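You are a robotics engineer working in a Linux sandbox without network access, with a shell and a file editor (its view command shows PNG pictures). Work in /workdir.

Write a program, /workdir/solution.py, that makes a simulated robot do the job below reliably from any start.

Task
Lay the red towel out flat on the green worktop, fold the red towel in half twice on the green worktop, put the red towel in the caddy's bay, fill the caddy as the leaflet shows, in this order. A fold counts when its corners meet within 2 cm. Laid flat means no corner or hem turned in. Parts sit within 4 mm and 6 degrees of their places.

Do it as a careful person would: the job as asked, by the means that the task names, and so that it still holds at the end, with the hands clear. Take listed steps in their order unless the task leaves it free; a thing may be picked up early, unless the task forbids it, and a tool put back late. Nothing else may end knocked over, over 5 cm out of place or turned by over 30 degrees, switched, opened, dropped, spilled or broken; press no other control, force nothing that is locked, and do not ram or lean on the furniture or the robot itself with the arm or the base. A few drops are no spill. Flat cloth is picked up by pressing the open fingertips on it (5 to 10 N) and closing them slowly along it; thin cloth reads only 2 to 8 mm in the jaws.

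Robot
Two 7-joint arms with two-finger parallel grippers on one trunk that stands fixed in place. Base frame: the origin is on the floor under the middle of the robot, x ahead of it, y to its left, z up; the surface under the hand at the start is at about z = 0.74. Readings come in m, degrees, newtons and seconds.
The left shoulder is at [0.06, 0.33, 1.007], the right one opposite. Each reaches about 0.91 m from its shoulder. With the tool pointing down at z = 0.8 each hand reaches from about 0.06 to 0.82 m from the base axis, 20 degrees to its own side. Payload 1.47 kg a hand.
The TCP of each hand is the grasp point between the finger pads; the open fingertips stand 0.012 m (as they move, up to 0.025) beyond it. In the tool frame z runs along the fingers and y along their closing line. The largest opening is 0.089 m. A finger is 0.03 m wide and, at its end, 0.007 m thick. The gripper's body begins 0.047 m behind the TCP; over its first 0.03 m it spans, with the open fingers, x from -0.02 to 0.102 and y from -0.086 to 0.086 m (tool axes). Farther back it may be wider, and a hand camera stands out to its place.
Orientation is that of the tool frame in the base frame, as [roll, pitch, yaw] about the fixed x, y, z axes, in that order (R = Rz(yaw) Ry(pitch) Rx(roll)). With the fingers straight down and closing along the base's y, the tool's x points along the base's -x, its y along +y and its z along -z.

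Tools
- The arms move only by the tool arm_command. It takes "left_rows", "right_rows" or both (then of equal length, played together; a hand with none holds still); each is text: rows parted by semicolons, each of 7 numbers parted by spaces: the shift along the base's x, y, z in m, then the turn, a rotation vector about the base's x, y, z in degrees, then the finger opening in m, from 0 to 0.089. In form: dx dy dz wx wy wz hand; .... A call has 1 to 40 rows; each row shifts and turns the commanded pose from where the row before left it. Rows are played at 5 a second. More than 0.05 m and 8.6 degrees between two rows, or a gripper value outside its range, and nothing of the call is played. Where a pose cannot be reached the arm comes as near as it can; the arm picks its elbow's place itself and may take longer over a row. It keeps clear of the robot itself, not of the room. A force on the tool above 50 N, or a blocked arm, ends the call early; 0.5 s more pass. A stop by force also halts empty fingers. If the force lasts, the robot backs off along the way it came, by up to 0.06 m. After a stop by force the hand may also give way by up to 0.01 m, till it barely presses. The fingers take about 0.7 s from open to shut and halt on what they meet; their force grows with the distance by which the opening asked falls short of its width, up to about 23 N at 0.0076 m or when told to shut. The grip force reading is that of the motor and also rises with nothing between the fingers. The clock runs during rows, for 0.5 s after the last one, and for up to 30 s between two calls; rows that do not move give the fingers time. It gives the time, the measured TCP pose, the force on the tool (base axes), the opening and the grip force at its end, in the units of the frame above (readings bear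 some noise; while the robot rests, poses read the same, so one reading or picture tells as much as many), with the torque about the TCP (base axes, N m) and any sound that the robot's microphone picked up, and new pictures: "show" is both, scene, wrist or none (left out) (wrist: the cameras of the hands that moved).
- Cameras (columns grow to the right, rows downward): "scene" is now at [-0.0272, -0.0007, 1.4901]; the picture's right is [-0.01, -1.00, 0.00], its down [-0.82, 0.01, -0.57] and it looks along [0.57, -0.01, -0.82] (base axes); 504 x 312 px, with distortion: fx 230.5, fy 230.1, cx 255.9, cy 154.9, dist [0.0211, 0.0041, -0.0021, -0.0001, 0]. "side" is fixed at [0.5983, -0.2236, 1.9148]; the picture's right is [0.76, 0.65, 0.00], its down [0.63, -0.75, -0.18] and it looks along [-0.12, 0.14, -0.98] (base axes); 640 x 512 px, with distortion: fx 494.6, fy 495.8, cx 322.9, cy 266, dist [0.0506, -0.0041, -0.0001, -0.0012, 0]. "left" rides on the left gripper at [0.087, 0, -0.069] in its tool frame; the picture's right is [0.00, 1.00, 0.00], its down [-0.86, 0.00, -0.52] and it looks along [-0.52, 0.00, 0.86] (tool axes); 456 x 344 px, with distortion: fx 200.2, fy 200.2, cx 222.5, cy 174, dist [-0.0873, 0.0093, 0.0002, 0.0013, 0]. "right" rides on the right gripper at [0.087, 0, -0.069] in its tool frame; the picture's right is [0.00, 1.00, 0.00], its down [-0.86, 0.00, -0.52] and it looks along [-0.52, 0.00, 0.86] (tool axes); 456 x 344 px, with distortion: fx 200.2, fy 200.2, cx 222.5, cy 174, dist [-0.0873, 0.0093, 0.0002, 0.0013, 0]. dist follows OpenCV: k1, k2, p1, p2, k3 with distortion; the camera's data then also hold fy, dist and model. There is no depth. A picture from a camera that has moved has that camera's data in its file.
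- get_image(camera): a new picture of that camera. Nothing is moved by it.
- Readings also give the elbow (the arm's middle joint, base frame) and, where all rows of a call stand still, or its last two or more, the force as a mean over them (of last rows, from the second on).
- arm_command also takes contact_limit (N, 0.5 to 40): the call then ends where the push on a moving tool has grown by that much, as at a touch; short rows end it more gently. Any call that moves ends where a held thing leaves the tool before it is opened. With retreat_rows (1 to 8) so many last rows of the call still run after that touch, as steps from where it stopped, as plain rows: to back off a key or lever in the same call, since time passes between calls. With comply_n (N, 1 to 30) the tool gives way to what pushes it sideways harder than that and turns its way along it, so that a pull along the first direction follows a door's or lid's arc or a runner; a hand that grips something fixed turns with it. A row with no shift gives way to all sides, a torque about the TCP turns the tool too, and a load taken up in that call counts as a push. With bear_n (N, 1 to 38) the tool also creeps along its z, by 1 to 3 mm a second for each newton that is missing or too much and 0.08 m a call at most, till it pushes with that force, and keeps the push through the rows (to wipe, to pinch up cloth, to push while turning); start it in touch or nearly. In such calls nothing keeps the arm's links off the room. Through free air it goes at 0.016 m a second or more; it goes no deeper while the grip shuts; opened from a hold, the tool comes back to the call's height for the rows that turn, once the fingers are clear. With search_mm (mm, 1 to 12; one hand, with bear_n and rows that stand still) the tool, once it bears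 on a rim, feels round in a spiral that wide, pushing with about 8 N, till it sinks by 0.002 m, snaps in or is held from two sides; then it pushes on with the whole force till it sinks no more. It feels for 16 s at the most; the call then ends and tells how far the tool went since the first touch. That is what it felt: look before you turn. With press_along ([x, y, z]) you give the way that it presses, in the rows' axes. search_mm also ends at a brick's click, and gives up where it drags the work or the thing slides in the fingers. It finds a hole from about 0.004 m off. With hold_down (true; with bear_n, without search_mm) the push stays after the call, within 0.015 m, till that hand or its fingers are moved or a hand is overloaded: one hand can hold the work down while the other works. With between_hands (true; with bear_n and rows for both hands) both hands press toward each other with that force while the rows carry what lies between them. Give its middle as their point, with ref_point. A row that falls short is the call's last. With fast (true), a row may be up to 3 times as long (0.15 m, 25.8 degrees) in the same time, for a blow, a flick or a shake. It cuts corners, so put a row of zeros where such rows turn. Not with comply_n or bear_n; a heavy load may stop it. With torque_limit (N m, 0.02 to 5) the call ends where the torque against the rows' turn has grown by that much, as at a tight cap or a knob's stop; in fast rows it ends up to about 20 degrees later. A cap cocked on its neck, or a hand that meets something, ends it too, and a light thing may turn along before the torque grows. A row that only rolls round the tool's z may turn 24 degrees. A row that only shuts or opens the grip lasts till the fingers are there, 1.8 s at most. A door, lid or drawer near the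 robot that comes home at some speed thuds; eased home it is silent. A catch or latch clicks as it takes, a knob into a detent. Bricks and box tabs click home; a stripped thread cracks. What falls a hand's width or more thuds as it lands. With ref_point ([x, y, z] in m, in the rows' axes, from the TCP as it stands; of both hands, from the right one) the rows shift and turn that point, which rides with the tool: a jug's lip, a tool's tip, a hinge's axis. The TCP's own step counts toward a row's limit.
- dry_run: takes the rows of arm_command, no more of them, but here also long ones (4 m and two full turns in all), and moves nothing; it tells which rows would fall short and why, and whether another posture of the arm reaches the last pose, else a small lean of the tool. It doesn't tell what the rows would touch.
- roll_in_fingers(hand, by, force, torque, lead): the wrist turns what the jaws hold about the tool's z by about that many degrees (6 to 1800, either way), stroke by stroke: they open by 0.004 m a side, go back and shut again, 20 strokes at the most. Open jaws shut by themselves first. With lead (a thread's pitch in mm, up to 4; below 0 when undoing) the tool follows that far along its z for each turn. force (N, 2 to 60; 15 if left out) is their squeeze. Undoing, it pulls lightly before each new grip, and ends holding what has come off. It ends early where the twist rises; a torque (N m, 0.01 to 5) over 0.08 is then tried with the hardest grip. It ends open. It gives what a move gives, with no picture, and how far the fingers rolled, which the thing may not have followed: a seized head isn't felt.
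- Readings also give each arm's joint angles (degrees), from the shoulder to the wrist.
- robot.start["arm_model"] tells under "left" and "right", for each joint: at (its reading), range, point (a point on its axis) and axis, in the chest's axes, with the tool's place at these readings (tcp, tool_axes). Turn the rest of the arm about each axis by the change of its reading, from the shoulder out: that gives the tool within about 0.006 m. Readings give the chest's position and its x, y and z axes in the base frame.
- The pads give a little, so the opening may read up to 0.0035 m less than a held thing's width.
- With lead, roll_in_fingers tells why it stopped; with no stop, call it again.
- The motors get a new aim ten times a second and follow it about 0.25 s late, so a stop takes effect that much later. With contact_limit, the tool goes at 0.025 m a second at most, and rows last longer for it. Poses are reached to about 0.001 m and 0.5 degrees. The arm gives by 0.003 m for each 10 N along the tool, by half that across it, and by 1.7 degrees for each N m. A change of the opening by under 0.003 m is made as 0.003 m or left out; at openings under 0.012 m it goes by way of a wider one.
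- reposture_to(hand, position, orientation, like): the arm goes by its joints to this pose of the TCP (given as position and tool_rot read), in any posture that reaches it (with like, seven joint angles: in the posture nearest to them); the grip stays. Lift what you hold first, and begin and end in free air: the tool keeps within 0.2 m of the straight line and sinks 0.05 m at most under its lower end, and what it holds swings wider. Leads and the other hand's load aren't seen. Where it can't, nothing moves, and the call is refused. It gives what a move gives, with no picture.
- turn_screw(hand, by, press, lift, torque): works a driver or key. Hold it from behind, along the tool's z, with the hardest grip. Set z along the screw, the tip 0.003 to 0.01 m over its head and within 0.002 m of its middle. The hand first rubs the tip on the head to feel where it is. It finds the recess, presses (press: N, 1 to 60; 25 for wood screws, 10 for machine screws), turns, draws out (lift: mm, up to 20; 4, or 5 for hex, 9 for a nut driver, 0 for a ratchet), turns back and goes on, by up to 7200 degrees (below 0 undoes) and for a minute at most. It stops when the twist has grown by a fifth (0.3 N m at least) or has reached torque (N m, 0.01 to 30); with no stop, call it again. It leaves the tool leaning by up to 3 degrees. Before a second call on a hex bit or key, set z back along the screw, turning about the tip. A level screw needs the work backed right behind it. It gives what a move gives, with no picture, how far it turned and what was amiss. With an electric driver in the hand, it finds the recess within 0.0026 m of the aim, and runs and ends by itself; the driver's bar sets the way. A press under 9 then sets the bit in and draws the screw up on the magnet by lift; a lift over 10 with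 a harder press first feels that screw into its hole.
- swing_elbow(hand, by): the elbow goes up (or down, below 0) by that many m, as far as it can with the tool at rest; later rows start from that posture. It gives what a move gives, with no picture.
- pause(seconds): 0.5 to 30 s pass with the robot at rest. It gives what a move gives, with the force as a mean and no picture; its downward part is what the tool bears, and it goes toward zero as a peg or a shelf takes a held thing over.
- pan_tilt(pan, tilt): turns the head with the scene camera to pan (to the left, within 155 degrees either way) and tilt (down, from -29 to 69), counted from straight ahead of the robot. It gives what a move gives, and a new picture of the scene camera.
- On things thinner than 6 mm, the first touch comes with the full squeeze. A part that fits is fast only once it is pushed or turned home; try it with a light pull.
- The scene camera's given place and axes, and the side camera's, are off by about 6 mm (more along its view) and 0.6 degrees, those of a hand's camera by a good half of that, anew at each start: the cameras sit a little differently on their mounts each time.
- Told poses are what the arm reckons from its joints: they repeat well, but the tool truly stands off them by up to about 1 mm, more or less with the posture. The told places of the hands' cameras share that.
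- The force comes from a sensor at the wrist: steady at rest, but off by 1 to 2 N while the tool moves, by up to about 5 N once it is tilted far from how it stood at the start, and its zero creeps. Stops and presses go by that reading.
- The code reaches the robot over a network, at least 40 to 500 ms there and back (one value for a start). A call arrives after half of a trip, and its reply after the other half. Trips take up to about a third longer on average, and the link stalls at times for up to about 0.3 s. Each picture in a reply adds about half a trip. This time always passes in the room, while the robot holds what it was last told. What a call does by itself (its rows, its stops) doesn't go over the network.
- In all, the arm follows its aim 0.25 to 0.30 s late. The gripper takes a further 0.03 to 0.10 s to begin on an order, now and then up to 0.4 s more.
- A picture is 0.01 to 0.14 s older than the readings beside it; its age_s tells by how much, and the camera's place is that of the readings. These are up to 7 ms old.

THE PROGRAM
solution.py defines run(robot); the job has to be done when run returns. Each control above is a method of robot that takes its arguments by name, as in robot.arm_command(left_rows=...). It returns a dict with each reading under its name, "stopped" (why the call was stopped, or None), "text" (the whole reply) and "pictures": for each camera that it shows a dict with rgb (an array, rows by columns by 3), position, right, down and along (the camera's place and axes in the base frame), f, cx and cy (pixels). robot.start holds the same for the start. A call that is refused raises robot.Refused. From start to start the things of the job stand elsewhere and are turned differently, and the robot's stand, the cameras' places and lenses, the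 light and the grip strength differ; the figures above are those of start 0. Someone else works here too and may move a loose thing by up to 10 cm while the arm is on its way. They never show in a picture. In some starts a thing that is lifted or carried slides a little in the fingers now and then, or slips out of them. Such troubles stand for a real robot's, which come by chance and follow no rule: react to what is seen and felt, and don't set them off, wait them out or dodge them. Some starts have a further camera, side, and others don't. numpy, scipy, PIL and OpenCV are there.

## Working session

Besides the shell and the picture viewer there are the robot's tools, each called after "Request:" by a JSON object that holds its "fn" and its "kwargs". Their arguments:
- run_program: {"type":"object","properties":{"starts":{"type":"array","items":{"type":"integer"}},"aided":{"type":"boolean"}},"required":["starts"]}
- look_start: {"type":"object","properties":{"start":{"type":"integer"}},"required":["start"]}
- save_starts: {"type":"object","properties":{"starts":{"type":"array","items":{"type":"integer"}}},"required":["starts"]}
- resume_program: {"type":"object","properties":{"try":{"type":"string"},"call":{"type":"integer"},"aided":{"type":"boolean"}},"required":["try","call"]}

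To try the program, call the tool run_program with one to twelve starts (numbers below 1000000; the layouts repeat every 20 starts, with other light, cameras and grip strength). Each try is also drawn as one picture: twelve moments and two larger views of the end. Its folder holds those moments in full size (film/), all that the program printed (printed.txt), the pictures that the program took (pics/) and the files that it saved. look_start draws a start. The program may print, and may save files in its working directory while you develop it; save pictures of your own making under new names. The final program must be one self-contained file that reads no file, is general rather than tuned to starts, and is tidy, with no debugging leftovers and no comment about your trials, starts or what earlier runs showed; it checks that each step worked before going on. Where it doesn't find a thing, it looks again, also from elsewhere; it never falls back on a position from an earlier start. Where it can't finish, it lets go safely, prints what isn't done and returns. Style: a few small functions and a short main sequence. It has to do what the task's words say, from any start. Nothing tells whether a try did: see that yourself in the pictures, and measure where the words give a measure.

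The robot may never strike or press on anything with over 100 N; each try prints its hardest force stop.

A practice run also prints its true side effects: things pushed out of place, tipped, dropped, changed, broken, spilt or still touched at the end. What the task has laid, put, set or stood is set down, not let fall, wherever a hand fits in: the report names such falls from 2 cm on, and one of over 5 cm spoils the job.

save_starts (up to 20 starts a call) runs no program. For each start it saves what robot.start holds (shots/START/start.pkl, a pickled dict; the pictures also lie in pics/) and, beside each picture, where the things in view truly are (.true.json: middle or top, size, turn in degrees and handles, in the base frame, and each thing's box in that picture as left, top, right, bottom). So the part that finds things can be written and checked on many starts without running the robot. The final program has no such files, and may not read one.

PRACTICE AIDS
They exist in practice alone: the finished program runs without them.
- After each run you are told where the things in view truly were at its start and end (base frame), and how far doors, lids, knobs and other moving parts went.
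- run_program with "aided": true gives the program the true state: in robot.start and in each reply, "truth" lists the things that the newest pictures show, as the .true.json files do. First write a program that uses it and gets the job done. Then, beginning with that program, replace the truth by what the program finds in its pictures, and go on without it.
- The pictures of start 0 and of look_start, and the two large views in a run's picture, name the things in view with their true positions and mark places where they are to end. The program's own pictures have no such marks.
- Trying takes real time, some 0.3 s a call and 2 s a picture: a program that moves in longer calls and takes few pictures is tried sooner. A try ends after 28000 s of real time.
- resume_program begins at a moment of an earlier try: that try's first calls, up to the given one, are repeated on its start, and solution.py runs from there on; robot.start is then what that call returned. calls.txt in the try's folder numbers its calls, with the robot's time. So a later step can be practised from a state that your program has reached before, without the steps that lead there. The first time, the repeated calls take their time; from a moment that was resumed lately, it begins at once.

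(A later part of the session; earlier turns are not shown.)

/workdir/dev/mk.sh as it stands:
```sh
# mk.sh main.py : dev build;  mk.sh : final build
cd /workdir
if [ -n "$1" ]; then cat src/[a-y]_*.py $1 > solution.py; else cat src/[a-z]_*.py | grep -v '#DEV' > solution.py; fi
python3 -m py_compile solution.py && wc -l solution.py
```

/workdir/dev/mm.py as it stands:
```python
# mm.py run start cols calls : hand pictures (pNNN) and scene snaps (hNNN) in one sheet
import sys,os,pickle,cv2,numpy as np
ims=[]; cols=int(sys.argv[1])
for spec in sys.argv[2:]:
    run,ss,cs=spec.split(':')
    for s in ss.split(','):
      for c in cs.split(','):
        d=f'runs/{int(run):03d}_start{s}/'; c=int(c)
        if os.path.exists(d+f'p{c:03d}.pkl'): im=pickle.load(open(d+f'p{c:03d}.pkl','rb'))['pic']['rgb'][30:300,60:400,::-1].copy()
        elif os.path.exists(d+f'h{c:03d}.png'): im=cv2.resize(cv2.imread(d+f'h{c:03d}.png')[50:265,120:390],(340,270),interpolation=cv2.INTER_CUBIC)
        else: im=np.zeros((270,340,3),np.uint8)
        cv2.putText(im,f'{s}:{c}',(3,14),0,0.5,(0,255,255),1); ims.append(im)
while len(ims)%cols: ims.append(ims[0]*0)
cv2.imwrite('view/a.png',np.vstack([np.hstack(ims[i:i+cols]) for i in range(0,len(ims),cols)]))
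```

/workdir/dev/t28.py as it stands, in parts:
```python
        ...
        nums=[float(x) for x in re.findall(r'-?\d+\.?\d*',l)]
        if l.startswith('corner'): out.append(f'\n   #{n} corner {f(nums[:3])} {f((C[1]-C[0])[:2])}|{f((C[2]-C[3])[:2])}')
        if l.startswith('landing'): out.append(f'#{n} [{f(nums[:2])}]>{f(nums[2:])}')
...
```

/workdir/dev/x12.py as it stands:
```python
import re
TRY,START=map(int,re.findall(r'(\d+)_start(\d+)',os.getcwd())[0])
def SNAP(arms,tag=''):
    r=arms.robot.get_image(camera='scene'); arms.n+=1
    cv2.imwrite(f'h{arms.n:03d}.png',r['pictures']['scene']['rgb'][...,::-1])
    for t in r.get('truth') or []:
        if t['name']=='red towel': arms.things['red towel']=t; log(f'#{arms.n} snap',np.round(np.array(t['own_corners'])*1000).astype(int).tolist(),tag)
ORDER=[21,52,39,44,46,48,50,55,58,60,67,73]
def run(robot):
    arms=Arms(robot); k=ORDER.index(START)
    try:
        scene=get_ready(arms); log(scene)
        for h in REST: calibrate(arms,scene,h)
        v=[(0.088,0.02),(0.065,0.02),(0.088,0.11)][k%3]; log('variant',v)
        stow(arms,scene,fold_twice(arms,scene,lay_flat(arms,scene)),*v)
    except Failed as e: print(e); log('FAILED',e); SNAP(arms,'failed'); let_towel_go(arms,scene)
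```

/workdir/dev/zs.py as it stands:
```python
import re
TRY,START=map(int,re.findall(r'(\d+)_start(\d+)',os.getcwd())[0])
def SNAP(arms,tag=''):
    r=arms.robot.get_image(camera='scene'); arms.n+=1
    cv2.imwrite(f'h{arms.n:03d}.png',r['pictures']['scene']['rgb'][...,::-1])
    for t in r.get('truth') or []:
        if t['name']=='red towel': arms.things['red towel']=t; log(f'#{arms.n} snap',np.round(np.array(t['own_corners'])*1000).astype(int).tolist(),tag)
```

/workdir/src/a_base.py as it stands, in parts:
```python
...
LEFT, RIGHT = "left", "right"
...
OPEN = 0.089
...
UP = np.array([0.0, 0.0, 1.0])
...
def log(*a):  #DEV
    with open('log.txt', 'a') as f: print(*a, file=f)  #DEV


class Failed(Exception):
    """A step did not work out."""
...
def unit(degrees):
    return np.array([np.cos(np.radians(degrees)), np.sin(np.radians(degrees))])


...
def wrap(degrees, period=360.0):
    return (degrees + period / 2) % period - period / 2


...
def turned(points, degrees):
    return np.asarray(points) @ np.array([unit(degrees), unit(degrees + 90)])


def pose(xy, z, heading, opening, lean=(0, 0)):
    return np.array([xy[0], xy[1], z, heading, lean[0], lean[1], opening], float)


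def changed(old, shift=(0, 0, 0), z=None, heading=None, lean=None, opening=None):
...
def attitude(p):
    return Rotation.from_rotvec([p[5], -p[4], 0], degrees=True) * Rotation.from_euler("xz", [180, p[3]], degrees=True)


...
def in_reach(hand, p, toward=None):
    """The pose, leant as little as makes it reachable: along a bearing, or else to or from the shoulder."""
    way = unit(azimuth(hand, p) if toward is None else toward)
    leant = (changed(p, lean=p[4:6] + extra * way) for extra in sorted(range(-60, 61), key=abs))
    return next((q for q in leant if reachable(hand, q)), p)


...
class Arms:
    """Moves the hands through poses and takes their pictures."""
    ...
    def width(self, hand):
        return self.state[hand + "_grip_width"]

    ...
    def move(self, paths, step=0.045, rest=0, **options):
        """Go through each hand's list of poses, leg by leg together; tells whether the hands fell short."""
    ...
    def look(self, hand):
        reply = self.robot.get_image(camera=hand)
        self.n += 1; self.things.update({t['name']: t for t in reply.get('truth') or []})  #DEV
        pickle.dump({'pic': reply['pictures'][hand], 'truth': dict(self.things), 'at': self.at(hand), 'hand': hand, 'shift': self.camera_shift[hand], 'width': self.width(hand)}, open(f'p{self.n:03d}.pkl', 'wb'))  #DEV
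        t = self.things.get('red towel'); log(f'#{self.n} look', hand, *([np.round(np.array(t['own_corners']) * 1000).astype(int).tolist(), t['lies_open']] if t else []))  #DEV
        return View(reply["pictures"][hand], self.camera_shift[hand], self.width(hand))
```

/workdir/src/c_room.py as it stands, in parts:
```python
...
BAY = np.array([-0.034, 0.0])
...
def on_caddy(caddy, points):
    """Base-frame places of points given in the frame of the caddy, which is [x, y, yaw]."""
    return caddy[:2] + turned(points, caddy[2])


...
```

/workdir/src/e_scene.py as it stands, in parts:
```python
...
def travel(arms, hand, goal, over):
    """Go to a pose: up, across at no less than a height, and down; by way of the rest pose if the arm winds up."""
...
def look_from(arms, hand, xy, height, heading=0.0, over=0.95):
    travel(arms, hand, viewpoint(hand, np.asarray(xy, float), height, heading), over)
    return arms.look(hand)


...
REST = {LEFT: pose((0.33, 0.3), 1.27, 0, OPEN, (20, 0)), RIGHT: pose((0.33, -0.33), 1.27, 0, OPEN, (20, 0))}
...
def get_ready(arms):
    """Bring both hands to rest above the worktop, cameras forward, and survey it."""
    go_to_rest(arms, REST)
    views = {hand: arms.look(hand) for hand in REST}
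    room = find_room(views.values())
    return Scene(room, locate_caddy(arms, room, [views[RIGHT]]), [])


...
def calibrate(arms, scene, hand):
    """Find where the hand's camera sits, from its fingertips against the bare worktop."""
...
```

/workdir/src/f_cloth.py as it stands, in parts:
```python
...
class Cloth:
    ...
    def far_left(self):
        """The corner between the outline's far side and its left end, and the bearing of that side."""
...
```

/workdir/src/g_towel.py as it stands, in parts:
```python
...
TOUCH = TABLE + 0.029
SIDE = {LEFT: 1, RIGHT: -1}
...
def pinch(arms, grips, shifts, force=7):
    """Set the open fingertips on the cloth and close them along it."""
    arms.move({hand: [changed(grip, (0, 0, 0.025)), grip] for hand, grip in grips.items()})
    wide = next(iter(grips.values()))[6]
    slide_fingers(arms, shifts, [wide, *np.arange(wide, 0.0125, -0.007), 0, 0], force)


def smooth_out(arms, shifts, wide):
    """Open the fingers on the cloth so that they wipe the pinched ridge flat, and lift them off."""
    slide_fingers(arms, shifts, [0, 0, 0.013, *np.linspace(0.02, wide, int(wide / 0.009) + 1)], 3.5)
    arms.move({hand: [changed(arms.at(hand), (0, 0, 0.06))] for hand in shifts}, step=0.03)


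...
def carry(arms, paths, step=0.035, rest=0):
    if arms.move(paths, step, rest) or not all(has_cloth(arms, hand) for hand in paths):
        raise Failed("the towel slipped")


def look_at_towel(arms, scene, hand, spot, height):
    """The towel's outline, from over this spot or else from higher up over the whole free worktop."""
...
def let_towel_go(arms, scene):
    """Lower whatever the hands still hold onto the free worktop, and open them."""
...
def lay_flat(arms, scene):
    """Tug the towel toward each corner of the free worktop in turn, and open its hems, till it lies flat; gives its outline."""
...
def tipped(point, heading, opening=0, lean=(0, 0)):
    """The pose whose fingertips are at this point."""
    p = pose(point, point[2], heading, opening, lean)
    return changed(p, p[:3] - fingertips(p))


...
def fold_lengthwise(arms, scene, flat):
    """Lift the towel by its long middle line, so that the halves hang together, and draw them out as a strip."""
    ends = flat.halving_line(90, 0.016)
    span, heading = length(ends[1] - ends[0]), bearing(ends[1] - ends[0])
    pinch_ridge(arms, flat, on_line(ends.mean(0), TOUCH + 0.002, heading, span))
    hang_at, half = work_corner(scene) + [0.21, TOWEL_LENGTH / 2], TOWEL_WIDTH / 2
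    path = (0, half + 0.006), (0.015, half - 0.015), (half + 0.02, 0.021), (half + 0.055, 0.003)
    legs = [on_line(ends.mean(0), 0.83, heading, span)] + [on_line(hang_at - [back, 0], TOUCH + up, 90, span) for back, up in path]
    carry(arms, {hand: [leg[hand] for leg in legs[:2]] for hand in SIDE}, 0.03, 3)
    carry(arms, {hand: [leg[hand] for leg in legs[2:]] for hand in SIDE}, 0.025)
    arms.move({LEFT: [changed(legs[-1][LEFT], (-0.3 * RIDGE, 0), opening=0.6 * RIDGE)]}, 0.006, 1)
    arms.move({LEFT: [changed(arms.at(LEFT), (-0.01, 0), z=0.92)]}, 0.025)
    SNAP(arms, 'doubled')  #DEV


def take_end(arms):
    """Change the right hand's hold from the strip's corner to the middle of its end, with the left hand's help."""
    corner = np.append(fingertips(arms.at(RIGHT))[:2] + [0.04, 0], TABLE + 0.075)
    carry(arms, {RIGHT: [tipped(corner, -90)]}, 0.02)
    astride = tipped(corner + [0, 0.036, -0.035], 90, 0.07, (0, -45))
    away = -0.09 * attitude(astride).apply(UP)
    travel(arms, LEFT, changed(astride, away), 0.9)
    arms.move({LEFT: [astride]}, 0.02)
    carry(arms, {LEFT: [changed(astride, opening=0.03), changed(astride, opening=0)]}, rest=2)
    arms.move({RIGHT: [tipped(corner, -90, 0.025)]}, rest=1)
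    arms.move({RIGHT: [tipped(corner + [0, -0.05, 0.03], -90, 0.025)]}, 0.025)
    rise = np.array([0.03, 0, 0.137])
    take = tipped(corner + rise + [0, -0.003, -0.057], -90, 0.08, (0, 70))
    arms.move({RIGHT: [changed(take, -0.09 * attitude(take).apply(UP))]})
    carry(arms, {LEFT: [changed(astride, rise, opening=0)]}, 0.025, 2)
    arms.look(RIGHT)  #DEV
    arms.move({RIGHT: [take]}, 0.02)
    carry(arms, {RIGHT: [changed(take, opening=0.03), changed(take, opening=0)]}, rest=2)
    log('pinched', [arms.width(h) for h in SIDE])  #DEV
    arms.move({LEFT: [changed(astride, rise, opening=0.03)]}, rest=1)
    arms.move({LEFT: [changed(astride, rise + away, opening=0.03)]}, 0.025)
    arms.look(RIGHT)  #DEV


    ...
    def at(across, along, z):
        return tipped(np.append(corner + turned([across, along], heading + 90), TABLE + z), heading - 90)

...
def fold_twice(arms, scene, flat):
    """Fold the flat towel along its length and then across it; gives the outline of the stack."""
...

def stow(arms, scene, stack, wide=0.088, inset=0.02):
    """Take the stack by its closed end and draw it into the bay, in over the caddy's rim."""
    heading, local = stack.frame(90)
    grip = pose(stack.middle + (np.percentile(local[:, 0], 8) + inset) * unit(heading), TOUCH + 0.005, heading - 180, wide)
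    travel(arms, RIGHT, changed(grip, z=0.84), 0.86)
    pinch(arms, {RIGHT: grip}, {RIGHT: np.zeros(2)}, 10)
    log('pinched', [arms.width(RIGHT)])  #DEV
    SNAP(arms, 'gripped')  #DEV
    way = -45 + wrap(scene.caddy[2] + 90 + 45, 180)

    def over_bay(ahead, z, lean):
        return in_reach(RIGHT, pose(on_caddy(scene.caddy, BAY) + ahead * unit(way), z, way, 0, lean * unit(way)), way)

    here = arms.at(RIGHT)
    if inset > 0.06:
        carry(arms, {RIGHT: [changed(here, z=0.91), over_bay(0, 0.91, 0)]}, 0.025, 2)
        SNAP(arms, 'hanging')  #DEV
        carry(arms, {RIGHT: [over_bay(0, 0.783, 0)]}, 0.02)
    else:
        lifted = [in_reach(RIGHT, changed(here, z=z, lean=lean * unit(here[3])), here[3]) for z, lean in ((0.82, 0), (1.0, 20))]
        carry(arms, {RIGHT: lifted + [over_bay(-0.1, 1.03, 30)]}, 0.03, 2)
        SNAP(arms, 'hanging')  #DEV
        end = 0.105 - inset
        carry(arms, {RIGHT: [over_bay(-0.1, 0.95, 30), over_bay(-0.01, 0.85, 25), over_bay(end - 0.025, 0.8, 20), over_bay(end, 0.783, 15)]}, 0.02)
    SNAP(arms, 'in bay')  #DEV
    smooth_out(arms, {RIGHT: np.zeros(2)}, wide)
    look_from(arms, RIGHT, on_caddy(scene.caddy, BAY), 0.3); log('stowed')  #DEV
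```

```bash
cd /workdir; python3 dev/t28.py 48
```

```text
21 (0.088, 0.02) f9.6 scrape#46 f9.0 scrape#73 f4.4 tugs8 shear3,6 p25,65 F1 -2,-11|-32,-10 p22,29 
   #137 corner 547,116,90 -3,-10|-22,3 #140 [66,43]>-13,-10 
   #144 stack 158,229 -3,-10|-7,0 halves 0,-7 MAX 20 p65 gripped MAX 22 hanging MAX 36 in bay MAX 106 #156 stowed MAX 110
39 (0.088, 0.11) f10.7 scrape#49 f10.6 scrape#77 f4.0 tugs9 shear3,3 p23,23 F1 2,3|3,1 p23,29 
   #155 corner 497,117,87 -7,8|4,1 #158 [66,43]>-5,0 
   #162 stack 156,228 -9,6|3,1 halves 5,-4 MAX 13 p120 gripped MAX 12 hanging MAX 232 in bay MAX 226 #174 stowed MAX 238
44 (0.088, 0.02) f6.4 tugs2 shear14,17 p24,24 F1 -7,-9|-8,-10 p24,28 
   #64 corner 409,219,91 -7,-8|-3,-4 #67 [66,43]>-5,-8 
   #71 stack 155,228 -7,-8|11,-7 halves -5,0 MAX 14 p80 gripped MAX 16 hanging MAX 38 in bay MAX 48 #84 stowed MAX 49
46 (0.065, 0.02) f47.7 scrape#41 f2.9 tugs5 shear2,0 p24,24 F1 4,0|4,2 p24,28 
   #105 corner 446,191,88 -2,13|3,1 #108 [66,43]>0,-10 
   #112 stack 154,224 -6,10|3,1 halves 0,4 MAX 12 p76 gripped MAX 17 hanging MAX 99 in bay MAX 109 #124 stowed MAX 110
48 (0.088, 0.11) f3.0 tugs2 shear-8,-7 p23,23 F1 4,-6|25,-5 p23,29 REC 
   #78 corner 493,120,88 -2,3|24,-7 #81 [66,43]>-2,-15 #83 [67,36]>-4,-8 
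   #87 stack 157,229 -9,16|24,-7 halves -10,4 MAX 31 p68 gripped MAX 25 hanging MAX 20 in bay MAX 45 #99 stowed MAX 66
50 (0.088, 0.02) f47.9 scrape#43 f4.0 tugs6 shear-1,0 p29,24 F1 2,1|1,-2 p24,29 
   #118 corner 497,103,87 -6,5|2,-1 #121 [66,43]>0,-6 
   #125 stack 160,227 -12,11|2,-2 halves -6,2 MAX 16 p88 gripped MAX 21 hanging MAX 41 in bay MAX 36 #137 stowed MAX 37
52 (0.065, 0.02) f32.2 scrape#43 f3.6 tugs5 shear4,-2 p27,27 F1 1,1|3,-2 p23,27 
   #108 corner 444,224,86 -4,4|3,-2 #111 [66,43]>-9,4 
   #115 stack 157,229 -1,6|3,-2 halves 13,-7 MAX 19 p66 gripped MAX 14 hanging MAX 34 in bay MAX 25 #127 stowed MAX 25
55 (0.065, 0.02) f3.8 tugs3 shear3,2 p29,29 F1 -4,-1|-4,-5 p24,19 
   #76 corner 534,146,90 -5,1|-29,-26 #79 [66,43]>1,1 
   #83 stack 178,261 -5,2|-96,-180 halves -54,-82 MAX 204 p124 gripped MAX 203 hanging MAX 82 in bay MAX 76 #95 stowed MAX 76
58 (0.088, 0.11) f25.0 scrape#48 f4.1 tugs7 shear6,10 p25,65 F1 -1,-4|-2,-7 p25,27 
   #131 corner 449,87,89 -1,-4|5,-6 #134 [66,43]>-12,-1 
   #138 stack 157,227 -1,-4|5,-5 halves -10,6 MAX 16 p67 gripped MAX 12 hanging MAX 49 in bay MAX 76 #150 stowed MAX 79
60 (0.088, 0.02) f45.7 scrape#43 f4.0 tugs5 shear3,1 p23,29 F1 6,2|3,3 p23,20 
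   #109 corner 432,222,91 75,-63|4,-2 #112 [66,43]>15,17 #114 [84,55]>-15,8 
   #118 stack 184,250 7,139|4,-2 halves 28,106 MAX 180 p49 gripped MAX 180 hanging MAX 75 in bay MAX 90 #130 stowed MAX 90
67 (0.065, 0.02) f3.3 tugs3 shear6,3 p24,24 F1 -5,-4|-7,-3 p24,21 
   #81 corner 400,219,91 -9,9|-67,66 #84 [66,43]>4,3 
   #88 stack 188,252 -10,9|-14,-132 halves -22,-124 MAX 197 p81 gripped MAX 197 hanging MAX 105 in bay MAX 131 #100 stowed MAX 131
73 (0.088, 0.11) f30.8 scrape#42 f4.4 tugs3 shear-9,-7 p25,29 F1 3,-4|4,-4 p25,29 
   #104 corner 546,188,88 -2,5|3,-4 #107 [66,43]>-1,-7 
   #111 stack 156,224 -4,11|3,-5 halves -4,3 MAX 14 p131 gripped MAX 15 hanging MAX 37 in bay MAX 35 #123 stowed MAX 50
```

```bash
cd /workdir; for s in 55 60 67 44 46 73; do echo $s $(grep -h -B8 -A4 "^pinched" runs/048_start$s/log.txt | grep "look right" | tail -3 | cut -c1-95); done; python3 dev/t25.py 48 2>/dev/null| grep -o "^[0-9]* \|aim\[[^]]*\]" | paste -sd' '; python3 dev/mm.py 4 $(for s in 55 60 67 44 46 73; do echo 48:$s:$(awk '/doubled/{f=1} f&&/look right/{print substr($1,2); if(++n==2) exit}' runs/048_start$s/log.txt | paste -sd,); done)
```

```text
55 #67 look right [[522, 257, 747], [518, 255, 741], [462, -98, 827], [489, -95, 824]] 0.26 #72 look right [[522, 256, 747], [518, 254, 741], [440, -101, 835], [457, -92, 826]] 0.35 #83 look right [[542, 152, 746], [537, 154, 741], [438, -19, 755], [534, 161, 741]] 0.27
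60 #99 look right [[366, 5, 822], [390, 5, 826], [418, 356, 742], [415, 353, 741]] 0.27 #104 look right [[351, -36, 751], [373, 4, 825], [418, 356, 742], [415, 353, 741]] 0.37 #118 look right [[395, 43, 751], [402, 182, 748], [429, 218, 741], [425, 220, 741]] 0.29
67 #72 look right [[392, 383, 743], [388, 380, 741], [317, 42, 821], [353, 31, 824]] 0.27 #77 look right [[392, 383, 743], [388, 379, 741], [342, -3, 754], [324, 32, 827]] 0.37 #88 look right [[402, 214, 743], [392, 223, 741], [368, 28, 755], [382, 160, 756]] 0.29
44 #55 look right [[398, 343, 742], [390, 335, 741], [360, -18, 832], [358, -8, 823]] 0.26 #60 look right [[397, 343, 742], [390, 335, 741], [352, -18, 829], [356, -16, 827]] 0.35 #71 look right [[410, 219, 743], [403, 211, 741], [407, 211, 744], [396, 218, 746]] 0.27
46 #96 look right [[374, -48, 825], [388, -43, 825], [427, 311, 744], [424, 310, 741]] 0.27 #101 look right [[397, -59, 839], [405, -41, 831], [427, 311, 744], [424, 310, 741]] 0.36 #112 look right [[446, 181, 748], [440, 191, 749], [444, 190, 743], [441, 189, 741]] 0.27
73 #95 look right [[479, -41, 822], [486, -40, 823], [525, 315, 741], [521, 319, 741]] 0.27 #100 look right [[470, -41, 822], [475, -41, 823], [525, 314, 741], [521, 318, 741]] 0.36 #111 look right [[549, 175, 746], [545, 186, 744], [544, 181, 742], [541, 186, 741]] 0.26
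21  aim[0.0, -0.5]           39  aim[-0.9, -0.6]           44  aim[-1.3, -2.1]           46  aim[0.8, -0.1]           48  aim[-3.1, 0.5]           50  aim[0.5, 0.6]           52  aim[1.0, 0.7]           55  aim[-1.0, -2.0]           58  aim[1.4, -4.2]           60  aim[-1.1, 1.2]           67  aim[-1.5, -1.2]           73  aim[1.1, 0.9]          
```

View /workdir/view/a.png

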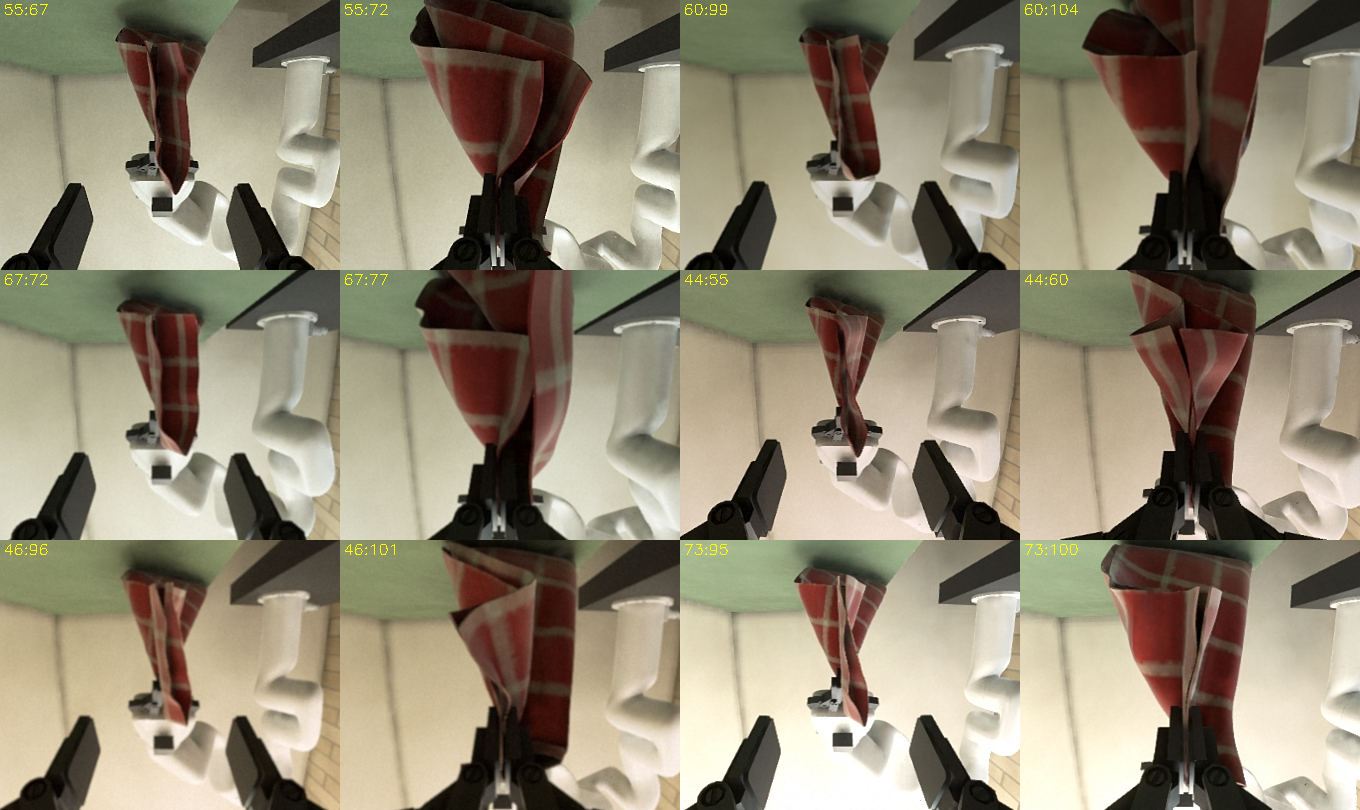

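```bash
cd /workdir
python3 - <<'P'
s=open('src/g_towel.py').read()
a=s.index("    take = tipped(corner + rise"); b=s.index("    arms.move({LEFT: [changed(astride, rise, opening=0.03)]}")
s=s[:a]+'''    take = tipped(corner + rise + [0, 0, -0.057], -90, 0, (0, 70))
    carry(arms, {LEFT: [changed(astride, rise, opening=0)]}, 0.025)
    for aside in (0.018, 0.028, 0.008):
        round_end = changed(take, (-aside, 0), opening=OPEN)
        arms.move({RIGHT: [changed(round_end, -0.09 * attitude(take).apply(UP))]}, rest=2)
        arms.look(RIGHT)  #DEV
        arms.move({RIGHT: [round_end]}, 0.02)
        arms.move({RIGHT: [changed(take, (-aside / 2, 0), opening=0.055), changed(take, opening=0.03), take]}, rest=2)
        log('pinched', [arms.width(h) for h in SIDE])  #DEV
        if 0.0024 < arms.width(RIGHT) < 0.0045:
            break
        arms.move({RIGHT: [changed(take, opening=0.05)]}, rest=1)
    else:
        raise Failed("the strip's end was not caught")
'''+s[b:]
s=s.replace("""    SNAP(arms, 'doubled')  #DEV
""","""    SNAP(arms, 'doubled')  #DEV
    strip = look_at_towel(arms, scene, LEFT, hang_at - [0.08, 0], 0.4)
    along = strip.edge[:, 1] - hang_at[1]
    widths = [strip.edge[abs(along - end) < 0.025, 0].max(initial=0) - hang_at[0] + path[-1][0] for end in (0.18, -0.18)]
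    log('widths', np.array(widths) * 1000)  #DEV
""")
a=s.index('def stow(')
s=s[:a]+'''def stow(arms, scene, stack, fixed=0.044, wipe=0.044, press=True):
    """Take the stack by the end with its corners and draw it into the bay, in over the caddy's rim."""
    corner, heading = stack.far_left()
    grip = pose(corner + turned([0.028 + 0.044, 0.022], heading + 90), TOUCH + 0.005, heading, OPEN)
    travel(arms, RIGHT, changed(grip, z=0.84), 0.86)
    pinch(arms, {RIGHT: grip}, {RIGHT: fixed * unit(heading - 90)}, 10)
    log('pinched', [arms.width(RIGHT)])  #DEV
    SNAP(arms, 'gripped')  #DEV
    way = -45 + wrap(scene.caddy[2] + 90 + 45, 180)
    here = arms.at(RIGHT)

    def over_bay(ahead, z, lean, aside=0):
        return in_reach(RIGHT, pose(on_caddy(scene.caddy, BAY) + turned([ahead, -aside], way), z, way, 0, lean * unit(way)), way)

    lifted = [in_reach(RIGHT, changed(here, z=z, lean=lean * unit(here[3])), here[3]) for z, lean in ((0.82, 0), (1.0, 20))]
    carry(arms, {RIGHT: lifted + [over_bay(-0.1, 1.03, 30)]}, 0.03, 2)
    SNAP(arms, 'hanging')  #DEV
    carry(arms, {RIGHT: [over_bay(-0.1, 0.95, 30), over_bay(-0.01, 0.85, 25), over_bay(0.06, 0.8, 20), over_bay(0.085, 0.783, 15, 0.8 * wipe)]}, 0.02)
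    SNAP(arms, 'in bay')  #DEV
    if press:
        smooth_out(arms, {RIGHT: wipe * unit(way + 90)}, 0.088)
    else:
        here = arms.at(RIGHT)
        arms.move({RIGHT: [changed(here, wipe * unit(way + 90), opening=OPEN)]}, 0.005, 1)
        arms.move({RIGHT: [changed(arms.at(RIGHT), (0, 0, 0.06))]}, 0.03)
    look_from(arms, RIGHT, on_caddy(scene.caddy, BAY), 0.3); log('stowed')  #DEV
'''
open('src/g_towel.py','w').write(s)
s=open('dev/t28.py').read()
s=s.replace("        if l.startswith('corner')","        if l.startswith('widths'): out.append('W'+f(nums))\n        if l.startswith('corner')")
open('dev/t28.py','w').write(s)
P
cat > dev/m4.py <<'P'
ORDER=[42,45,51,44,56,48,57,55,69,60,67,73]
def run(robot):
    arms=Arms(robot); k=ORDER.index(START)
    try:
        scene=get_ready(arms); log(scene)
        for h in REST: calibrate(arms,scene,h)
        v=[(0.044,0.044,True),(0,0,True),(0.044,0.044,False)][k%3]; log('variant',v)
        stow(arms,scene,fold_twice(arms,scene,lay_flat(arms,scene)),*v)
    except Failed as e: print(e); log('FAILED',e); SNAP(arms,'failed'); let_towel_go(arms,scene)
P
cat dev/zs.py dev/m4.py > dev/x12.py; sh dev/mk.sh dev/x12.py
```

```text
1299 solution.py
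```

Request:
{"fn": "run_program", "kwargs": {"starts": [42,45,51,44,56,48,57,55,69,60,67,73], "aided": true}}

```text
start 42: the program ran to its end; ended at 320 s after 137 calls; force stops 0; side effects: none; picture: runs/049_start42/film.png
truly, at the start (base frame, m): red towel middle [0.57, 0.378, 0.758], its own corners [[0.543, 0.437, 0.741], [0.489, 0.319, 0.745], [0.586, 0.237, 0.741], [0.718, 0.402, 0.741]], 32% lying open; green worktop top [0.61, 0.0, 0.74], turned 90.0 degrees; caddy's bay top [0.507, -0.226, 0.746], turned -87.0 degrees; barbecue caddy middle [0.509, -0.26, 0.757], turned -87.0 degrees; ketchup bottle middle [0.487, -0.582, 0.818], turned -137.0 degrees; mustard bottle middle [0.615, -0.574, 0.818], turned 15.0 degrees; salt pot middle [0.402, -0.536, 0.781], turned 69.0 degrees; pepper pot middle [0.527, -0.498, 0.781], turned -164.0 degrees
truly, at the end (base frame, m): red towel middle [0.521, -0.238, 0.753], its own corners [[0.614, -0.305, 0.749], [0.608, -0.308, 0.747], [0.622, -0.296, 0.751], [0.629, -0.29, 0.747]], 23% lying open; green worktop top [0.61, 0.0, 0.74], turned 90.0 degrees; caddy's bay top [0.507, -0.226, 0.746], turned -87.0 degrees; barbecue caddy middle [0.509, -0.26, 0.757], turned -87.0 degrees; ketchup bottle middle [0.487, -0.582, 0.818], turned -137.0 degrees; mustard bottle middle [0.615, -0.574, 0.818], turned 15.0 degrees; salt pot middle [0.402, -0.536, 0.781], turned 69.0 degrees; pepper pot middle [0.527, -0.498, 0.781], turned -164.0 degrees; leaflet middle [0.773, -0.336, 0.873], turned -91.0 degrees

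start 45: the program ran to its end; ended at 231 s after 97 calls; force stops 0; side effects: none; picture: runs/049_start45/film.png
truly, at the start (base frame, m): red towel middle [0.605, 0.319, 0.757], its own corners [[0.588, 0.396, 0.741], [0.486, 0.282, 0.742], [0.6, 0.181, 0.741], [0.759, 0.324, 0.741]], 33% lying open; green worktop top [0.61, -0.05, 0.74], turned 90.0 degrees; caddy's bay top [0.512, -0.293, 0.746], turned -91.0 degrees; barbecue caddy middle [0.511, -0.327, 0.757], turned -91.0 degrees; ketchup bottle middle [0.63, -0.543, 0.818], turned -96.0 degrees; mustard bottle middle [0.473, -0.614, 0.818], turned 59.0 degrees; salt pot middle [0.566, -0.631, 0.781], turned 80.0 degrees; pepper pot middle [0.539, -0.516, 0.781], turned 92.0 degrees
truly, at the end (base frame, m): red towel middle [0.523, -0.29, 0.751], its own corners [[0.626, -0.363, 0.748], [0.62, -0.365, 0.747], [0.622, -0.36, 0.752], [0.63, -0.348, 0.75]], 26% lying open; green worktop top [0.61, -0.05, 0.74], turned 90.0 degrees; caddy's bay top [0.512, -0.293, 0.746], turned -91.0 degrees; barbecue caddy middle [0.511, -0.327, 0.757], turned -91.0 degrees; ketchup bottle middle [0.63, -0.543, 0.818], turned -96.0 degrees; mustard bottle middle [0.473, -0.614, 0.818], turned 59.0 degrees; salt pot middle [0.566, -0.631, 0.781], turned 80.0 degrees; pepper pot middle [0.539, -0.516, 0.781], turned 92.0 degrees; leaflet middle [0.784, -0.39, 0.873], turned -90.0 degrees

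start 51: the program ran to its end; ended at 178 s after 73 calls; force stops 0; side effects: none; picture: runs/049_start51/film.png
truly, at the start (base frame, m): red towel middle [0.485, 0.474, 0.756], its own corners [[0.452, 0.539, 0.741], [0.383, 0.419, 0.745], [0.487, 0.331, 0.741], [0.667, 0.466, 0.741]], 36% lying open; green worktop top [0.51, 0.0, 0.74], turned 90.0 degrees; caddy's bay top [0.401, -0.184, 0.746], turned -95.0 degrees; barbecue caddy middle [0.398, -0.218, 0.757], turned -95.0 degrees; ketchup bottle middle [0.387, -0.423, 0.818], turned -17.0 degrees; mustard bottle middle [0.404, -0.585, 0.818], turned -141.0 degrees; salt pot middle [0.503, -0.452, 0.781], turned -97.0 degrees; pepper pot middle [0.494, -0.591, 0.781], turned -114.0 degrees; leaflet middle [0.684, -0.34, 0.873], turned -90.0 degrees
truly, at the end (base frame, m): red towel middle [0.394, 0.153, 0.756], its own corners [[0.379, 0.333, 0.745], [0.378, 0.322, 0.741], [0.408, 0.074, 0.742], [0.436, 0.087, 0.742]], 31% lying open; green worktop top [0.51, 0.0, 0.74], turned 90.0 degrees; caddy's bay top [0.401, -0.184, 0.746], turned -95.0 degrees; barbecue caddy middle [0.398, -0.218, 0.757], turned -95.0 degrees; ketchup bottle middle [0.387, -0.423, 0.818], turned -17.0 degrees; mustard bottle middle [0.404, -0.585, 0.818], turned -141.0 degrees; salt pot middle [0.503, -0.452, 0.781], turned -97.0 degrees; pepper pot middle [0.494, -0.591, 0.781], turned -114.0 degrees
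the strip's end was not caught

start 44: the program ran to its end; ended at 201 s after 86 calls; force stops 0; side effects: none; picture: runs/049_start44/film.png
truly, at the start (base frame, m): red towel middle [0.388, 0.388, 0.757], its own corners [[0.362, 0.458, 0.741], [0.262, 0.346, 0.741], [0.398, 0.252, 0.741], [0.566, 0.396, 0.741]], 37% lying open; green worktop top [0.46, 0.0, 0.74], turned 90.0 degrees; caddy's bay top [0.352, -0.199, 0.746], turned -82.0 degrees; barbecue caddy middle [0.357, -0.233, 0.757], turned -82.0 degrees; ketchup bottle middle [0.325, -0.621, 0.818], turned 20.0 degrees; mustard bottle middle [0.445, -0.474, 0.818], turned 52.0 degrees; salt pot middle [0.445, -0.58, 0.781], turned 120.0 degrees; pepper pot middle [0.325, -0.516, 0.781], turned -9.0 degrees; leaflet middle [0.634, -0.34, 0.873], turned -90.0 degrees
truly, at the end (base frame, m): red towel middle [0.376, -0.199, 0.756], its own corners [[0.486, -0.254, 0.747], [0.47, -0.225, 0.747], [0.48, -0.253, 0.749], [0.485, -0.239, 0.75]], 24% lying open; green worktop top [0.46, 0.0, 0.74], turned 90.0 degrees; caddy's bay top [0.352, -0.199, 0.746], turned -82.0 degrees; barbecue caddy middle [0.357, -0.233, 0.757], turned -82.0 degrees; ketchup bottle middle [0.325, -0.621, 0.818], turned 20.0 degrees; mustard bottle middle [0.445, -0.474, 0.818], turned 52.0 degrees; salt pot middle [0.445, -0.58, 0.781], turned 120.0 degrees; pepper pot middle [0.325, -0.516, 0.781], turned -9.0 degrees; leaflet middle [0.634, -0.34, 0.873], turned -90.0 degrees

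start 56: the program ran to its end; ended at 280 s after 97 calls; force stops 0; side effects: none; picture: runs/049_start56/film.png
truly, at the start (base frame, m): red towel middle [0.639, 0.382, 0.758], its own corners [[0.587, 0.443, 0.741], [0.544, 0.331, 0.763], [0.663, 0.239, 0.741], [0.792, 0.43, 0.741]], 32% lying open; green worktop top [0.61, -0.05, 0.74], turned 90.0 degrees; caddy's bay top [0.514, -0.273, 0.746], turned -84.0 degrees; barbecue caddy middle [0.517, -0.306, 0.757], turned -84.0 degrees; ketchup bottle middle [0.494, -0.508, 0.818], turned -4.0 degrees; mustard bottle middle [0.413, -0.576, 0.818], turned 18.0 degrees; salt pot middle [0.559, -0.548, 0.781], turned 13.0 degrees; pepper pot middle [0.57, -0.628, 0.781], turned -60.0 degrees
truly, at the end (base frame, m): red towel middle [0.453, -0.199, 0.759], its own corners [[0.455, -0.051, 0.743], [0.447, -0.058, 0.741], [0.606, -0.324, 0.748], [0.605, -0.32, 0.747]], 32% lying open; green worktop top [0.61, -0.05, 0.74], turned 90.0 degrees; caddy's bay top [0.514, -0.273, 0.746], turned -84.0 degrees; barbecue caddy middle [0.517, -0.306, 0.757], turned -84.0 degrees; ketchup bottle middle [0.494, -0.508, 0.818], turned -4.0 degrees; mustard bottle middle [0.413, -0.576, 0.818], turned 18.0 degrees; salt pot middle [0.559, -0.548, 0.781], turned 13.0 degrees; pepper pot middle [0.57, -0.628, 0.781], turned -60.0 degrees; leaflet middle [0.784, -0.39, 0.873], turned -90.0 degrees

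start 48: the program ran to its end; ended at 314 s after 127 calls; force stops 0; side effects: none; picture: runs/049_start48/film.png
truly, at the start (base frame, m): red towel middle [0.552, 0.279, 0.759], its own corners [[0.498, 0.333, 0.741], [0.463, 0.2, 0.741], [0.589, 0.159, 0.741], [0.71, 0.315, 0.741]], 30% lying open; green worktop top [0.61, -0.1, 0.74], turned 90.0 degrees; caddy's bay top [0.525, -0.334, 0.746], turned -180.0 degrees; barbecue caddy middle [0.491, -0.335, 0.757], turned -180.0 degrees; ketchup bottle middle [0.471, -0.525, 0.818], turned -9.0 degrees; mustard bottle middle [0.595, -0.568, 0.818], turned 14.0 degrees; salt pot middle [0.638, -0.655, 0.781], turned 160.0 degrees; pepper pot middle [0.428, -0.629, 0.781], turned 45.0 degrees; leaflet middle [0.783, -0.49, 0.873], turned -90.0 degrees
truly, at the end (base frame, m): red towel middle [0.518, -0.34, 0.753], its own corners [[0.449, -0.429, 0.751], [0.453, -0.443, 0.75], [0.456, -0.437, 0.749], [0.451, -0.439, 0.747]], 24% lying open; green worktop top [0.61, -0.1, 0.74], turned 90.0 degrees; caddy's bay top [0.525, -0.334, 0.746], turned -180.0 degrees; barbecue caddy middle [0.491, -0.335, 0.757], turned -180.0 degrees; ketchup bottle middle [0.471, -0.525, 0.818], turned -9.0 degrees; mustard bottle middle [0.595, -0.568, 0.818], turned 14.0 degrees; salt pot middle [0.638, -0.655, 0.781], turned 160.0 degrees; pepper pot middle [0.428, -0.629, 0.781], turned 45.0 degrees; leaflet middle [0.783, -0.49, 0.873], turned -90.0 degrees

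start 57: the program ran to its end; ended at 231 s after 97 calls; force stops 0; side effects: none; picture: runs/049_start57/film.png
truly, at the start (base frame, m): red towel middle [0.529, 0.376, 0.759], its own corners [[0.499, 0.439, 0.741], [0.441, 0.332, 0.773], [0.554, 0.245, 0.741], [0.669, 0.412, 0.741]], 29% lying open; green worktop top [0.61, -0.05, 0.74], turned 90.0 degrees; caddy's bay top [0.503, -0.246, 0.746], turned -94.0 degrees; barbecue caddy middle [0.5, -0.28, 0.757], turned -94.0 degrees; ketchup bottle middle [0.553, -0.493, 0.818], turned -137.0 degrees; mustard bottle middle [0.378, -0.523, 0.818], turned -136.0 degrees; salt pot middle [0.608, -0.574, 0.781], turned -27.0 degrees; pepper pot middle [0.529, -0.592, 0.781], turned 21.0 degrees
truly, at the end (base frame, m): red towel middle [0.529, -0.257, 0.754], its own corners [[0.628, -0.322, 0.756], [0.629, -0.319, 0.747], [0.606, -0.318, 0.751], [0.623, -0.316, 0.754]], 24% lying open; green worktop top [0.61, -0.05, 0.74], turned 90.0 degrees; caddy's bay top [0.503, -0.246, 0.746], turned -94.0 degrees; barbecue caddy middle [0.5, -0.28, 0.757], turned -94.0 degrees; ketchup bottle middle [0.553, -0.493, 0.818], turned -137.0 degrees; mustard bottle middle [0.378, -0.523, 0.818], turned -136.0 degrees; salt pot middle [0.608, -0.574, 0.781], turned -27.0 degrees; pepper pot middle [0.529, -0.592, 0.781], turned 21.0 degrees; leaflet middle [0.779, -0.423, 0.873], turned -90.0 degrees

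start 55: the program ran to its end; ended at 201 s after 86 calls; force stops 0; side effects: none; picture: runs/049_start55/film.png
truly, at the start (base frame, m): red towel middle [0.66, 0.312, 0.757], its own corners [[0.624, 0.391, 0.741], [0.568, 0.255, 0.742], [0.686, 0.185, 0.741], [0.804, 0.343, 0.741]], 31% lying open; green worktop top [0.66, -0.1, 0.74], turned 90.0 degrees; caddy's bay top [0.541, -0.271, 0.746], turned -91.0 degrees; barbecue caddy middle [0.541, -0.305, 0.757], turned -91.0 degrees; ketchup bottle middle [0.502, -0.676, 0.818], turned -179.0 degrees; mustard bottle middle [0.548, -0.515, 0.818], turned -57.0 degrees; salt pot middle [0.647, -0.497, 0.781], turned -50.0 degrees; pepper pot middle [0.47, -0.562, 0.781], turned 12.0 degrees
truly, at the end (base frame, m): red towel middle [0.521, 0.062, 0.754], its own corners [[0.507, 0.23, 0.747], [0.508, 0.228, 0.741], [0.504, -0.017, 0.741], [0.528, -0.021, 0.741]], 28% lying open; green worktop top [0.66, -0.1, 0.74], turned 90.0 degrees; caddy's bay top [0.541, -0.271, 0.746], turned -91.0 degrees; barbecue caddy middle [0.541, -0.305, 0.757], turned -91.0 degrees; ketchup bottle middle [0.502, -0.676, 0.818], turned -179.0 degrees; mustard bottle middle [0.548, -0.515, 0.818], turned -57.0 degrees; salt pot middle [0.647, -0.497, 0.781], turned -50.0 degrees; pepper pot middle [0.47, -0.562, 0.781], turned 12.0 degrees
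the strip's end was not caught

start 69: the program ran to its end; ended at 557 s after 214 calls; force stops 0; side effects: none; picture: runs/049_start69/film.png
truly, at the start (base frame, m): red towel middle [0.417, 0.258, 0.759], its own corners [[0.351, 0.309, 0.741], [0.337, 0.15, 0.741], [0.509, 0.174, 0.741], [0.535, 0.375, 0.741]], 32% lying open; green worktop top [0.46, -0.1, 0.74], turned 90.0 degrees; caddy's bay top [0.346, -0.265, 0.746], turned -87.0 degrees; barbecue caddy middle [0.347, -0.299, 0.757], turned -87.0 degrees; ketchup bottle middle [0.308, -0.537, 0.818], turned 100.0 degrees; mustard bottle middle [0.375, -0.609, 0.818], turned 76.0 degrees; salt pot middle [0.482, -0.538, 0.781], turned 148.0 degrees; pepper pot middle [0.326, -0.692, 0.781], turned 61.0 degrees; leaflet middle [0.634, -0.44, 0.873], turned -90.0 degrees
truly, at the end (base frame, m): red towel middle [0.357, -0.265, 0.753], its own corners [[0.454, -0.324, 0.751], [0.462, -0.32, 0.749], [0.461, -0.318, 0.748], [0.459, -0.323, 0.747]], 24% lying open; green worktop top [0.46, -0.1, 0.74], turned 90.0 degrees; caddy's bay top [0.346, -0.265, 0.746], turned -87.0 degrees; barbecue caddy middle [0.347, -0.299, 0.757], turned -87.0 degrees; ketchup bottle middle [0.308, -0.537, 0.818], turned 100.0 degrees; mustard bottle middle [0.375, -0.609, 0.818], turned 76.0 degrees; salt pot middle [0.482, -0.538, 0.781], turned 148.0 degrees; pepper pot middle [0.326, -0.692, 0.781], turned 61.0 degrees; leaflet middle [0.634, -0.44, 0.873], turned -90.0 degrees

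start 60: the program ran to its end; ended at 335 s after 130 calls; force stops 0; side effects: none; picture: runs/049_start60/film.png
truly, at the start (base frame, m): red towel middle [0.486, 0.391, 0.755], its own corners [[0.424, 0.437, 0.741], [0.395, 0.29, 0.742], [0.565, 0.272, 0.741], [0.647, 0.469, 0.741]], 37% lying open; green worktop top [0.56, 0.0, 0.74], turned 90.0 degrees; caddy's bay top [0.453, -0.216, 0.746], turned -96.0 degrees; barbecue caddy middle [0.45, -0.25, 0.757], turned -96.0 degrees; ketchup bottle middle [0.454, -0.467, 0.818], turned -83.0 degrees; mustard bottle middle [0.458, -0.546, 0.818], turned -80.0 degrees; salt pot middle [0.379, -0.552, 0.781], turned 153.0 degrees; pepper pot middle [0.361, -0.473, 0.781], turned -17.0 degrees; leaflet middle [0.729, -0.312, 0.873], turned -90.0 degrees
truly, at the end (base frame, m): red towel middle [0.413, -0.155, 0.768], its own corners [[0.538, -0.291, 0.747], [0.457, -0.234, 0.747], [0.502, -0.171, 0.747], [0.444, -0.076, 0.741]], 23% lying open; green worktop top [0.56, 0.0, 0.74], turned 90.0 degrees; caddy's bay top [0.453, -0.216, 0.746], turned -96.0 degrees; barbecue caddy middle [0.45, -0.25, 0.757], turned -96.0 degrees; ketchup bottle middle [0.454, -0.467, 0.818], turned -83.0 degrees; mustard bottle middle [0.458, -0.546, 0.818], turned -80.0 degrees; salt pot middle [0.379, -0.552, 0.781], turned 153.0 degrees; pepper pot middle [0.361, -0.473, 0.781], turned -17.0 degrees; leaflet middle [0.729, -0.312, 0.873], turned -90.0 degrees

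start 67: the program ran to its end; ended at 366 s after 147 calls; force stops 0; side effects: none; picture: runs/049_start67/film.png
truly, at the start (base frame, m): red towel middle [0.484, 0.405, 0.76], its own corners [[0.425, 0.471, 0.741], [0.392, 0.336, 0.752], [0.519, 0.285, 0.741], [0.594, 0.481, 0.741]], 29% lying open; green worktop top [0.46, 0.05, 0.74], turned 90.0 degrees; caddy's bay top [0.34, -0.209, 0.746], turned -91.0 degrees; barbecue caddy middle [0.339, -0.243, 0.757], turned -91.0 degrees; ketchup bottle middle [0.371, -0.457, 0.818], turned 166.0 degrees; mustard bottle middle [0.236, -0.434, 0.818], turned 91.0 degrees; salt pot middle [0.444, -0.472, 0.781], turned 55.0 degrees; pepper pot middle [0.329, -0.525, 0.781], turned 179.0 degrees; leaflet middle [0.608, -0.285, 0.873], turned -89.0 degrees
truly, at the end (base frame, m): red towel middle [0.298, -0.141, 0.757], its own corners [[0.431, -0.277, 0.754], [0.432, -0.273, 0.752], [0.349, -0.028, 0.741], [0.349, -0.039, 0.741]], 37% lying open; green worktop top [0.46, 0.05, 0.74], turned 90.0 degrees; caddy's bay top [0.34, -0.209, 0.746], turned -91.0 degrees; barbecue caddy middle [0.339, -0.243, 0.757], turned -91.0 degrees; ketchup bottle middle [0.371, -0.457, 0.818], turned 166.0 degrees; mustard bottle middle [0.236, -0.434, 0.818], turned 91.0 degrees; salt pot middle [0.444, -0.472, 0.781], turned 55.0 degrees; pepper pot middle [0.329, -0.525, 0.781], turned 179.0 degrees; leaflet middle [0.608, -0.285, 0.873], turned -89.0 degrees

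start 73: the program ran to its end; ended at 298 s after 125 calls; force stops 0; side effects: none; picture: runs/049_start73/film.png
truly, at the start (base frame, m): red towel middle [0.636, 0.329, 0.757], its own corners [[0.572, 0.376, 0.741], [0.568, 0.236, 0.741], [0.712, 0.213, 0.741], [0.807, 0.415, 0.741]], 35% lying open; green worktop top [0.66, -0.05, 0.74], turned 90.0 degrees; caddy's bay top [0.568, -0.23, 0.746], turned -97.0 degrees; barbecue caddy middle [0.564, -0.263, 0.757], turned -97.0 degrees; ketchup bottle middle [0.502, -0.673, 0.818], turned -18.0 degrees; mustard bottle middle [0.445, -0.602, 0.818], turned -175.0 degrees; salt pot middle [0.657, -0.513, 0.781], turned -95.0 degrees; pepper pot middle [0.431, -0.471, 0.781], turned -17.0 degrees
truly, at the end (base frame, m): red towel middle [0.523, -0.147, 0.76], its own corners [[0.669, -0.244, 0.747], [0.624, -0.24, 0.747], [0.549, 0.009, 0.741], [0.553, 0.006, 0.741]], 31% lying open; green worktop top [0.66, -0.05, 0.74], turned 90.0 degrees; caddy's bay top [0.568, -0.23, 0.746], turned -97.0 degrees; barbecue caddy middle [0.564, -0.263, 0.757], turned -97.0 degrees; ketchup bottle middle [0.502, -0.673, 0.818], turned -18.0 degrees; mustard bottle middle [0.445, -0.602, 0.818], turned -175.0 degrees; salt pot middle [0.657, -0.513, 0.781], turned -95.0 degrees; pepper pot middle [0.431, -0.471, 0.781], turned -17.0 degrees; leaflet middle [0.834, -0.39, 0.873], turned -90.0 degrees
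```

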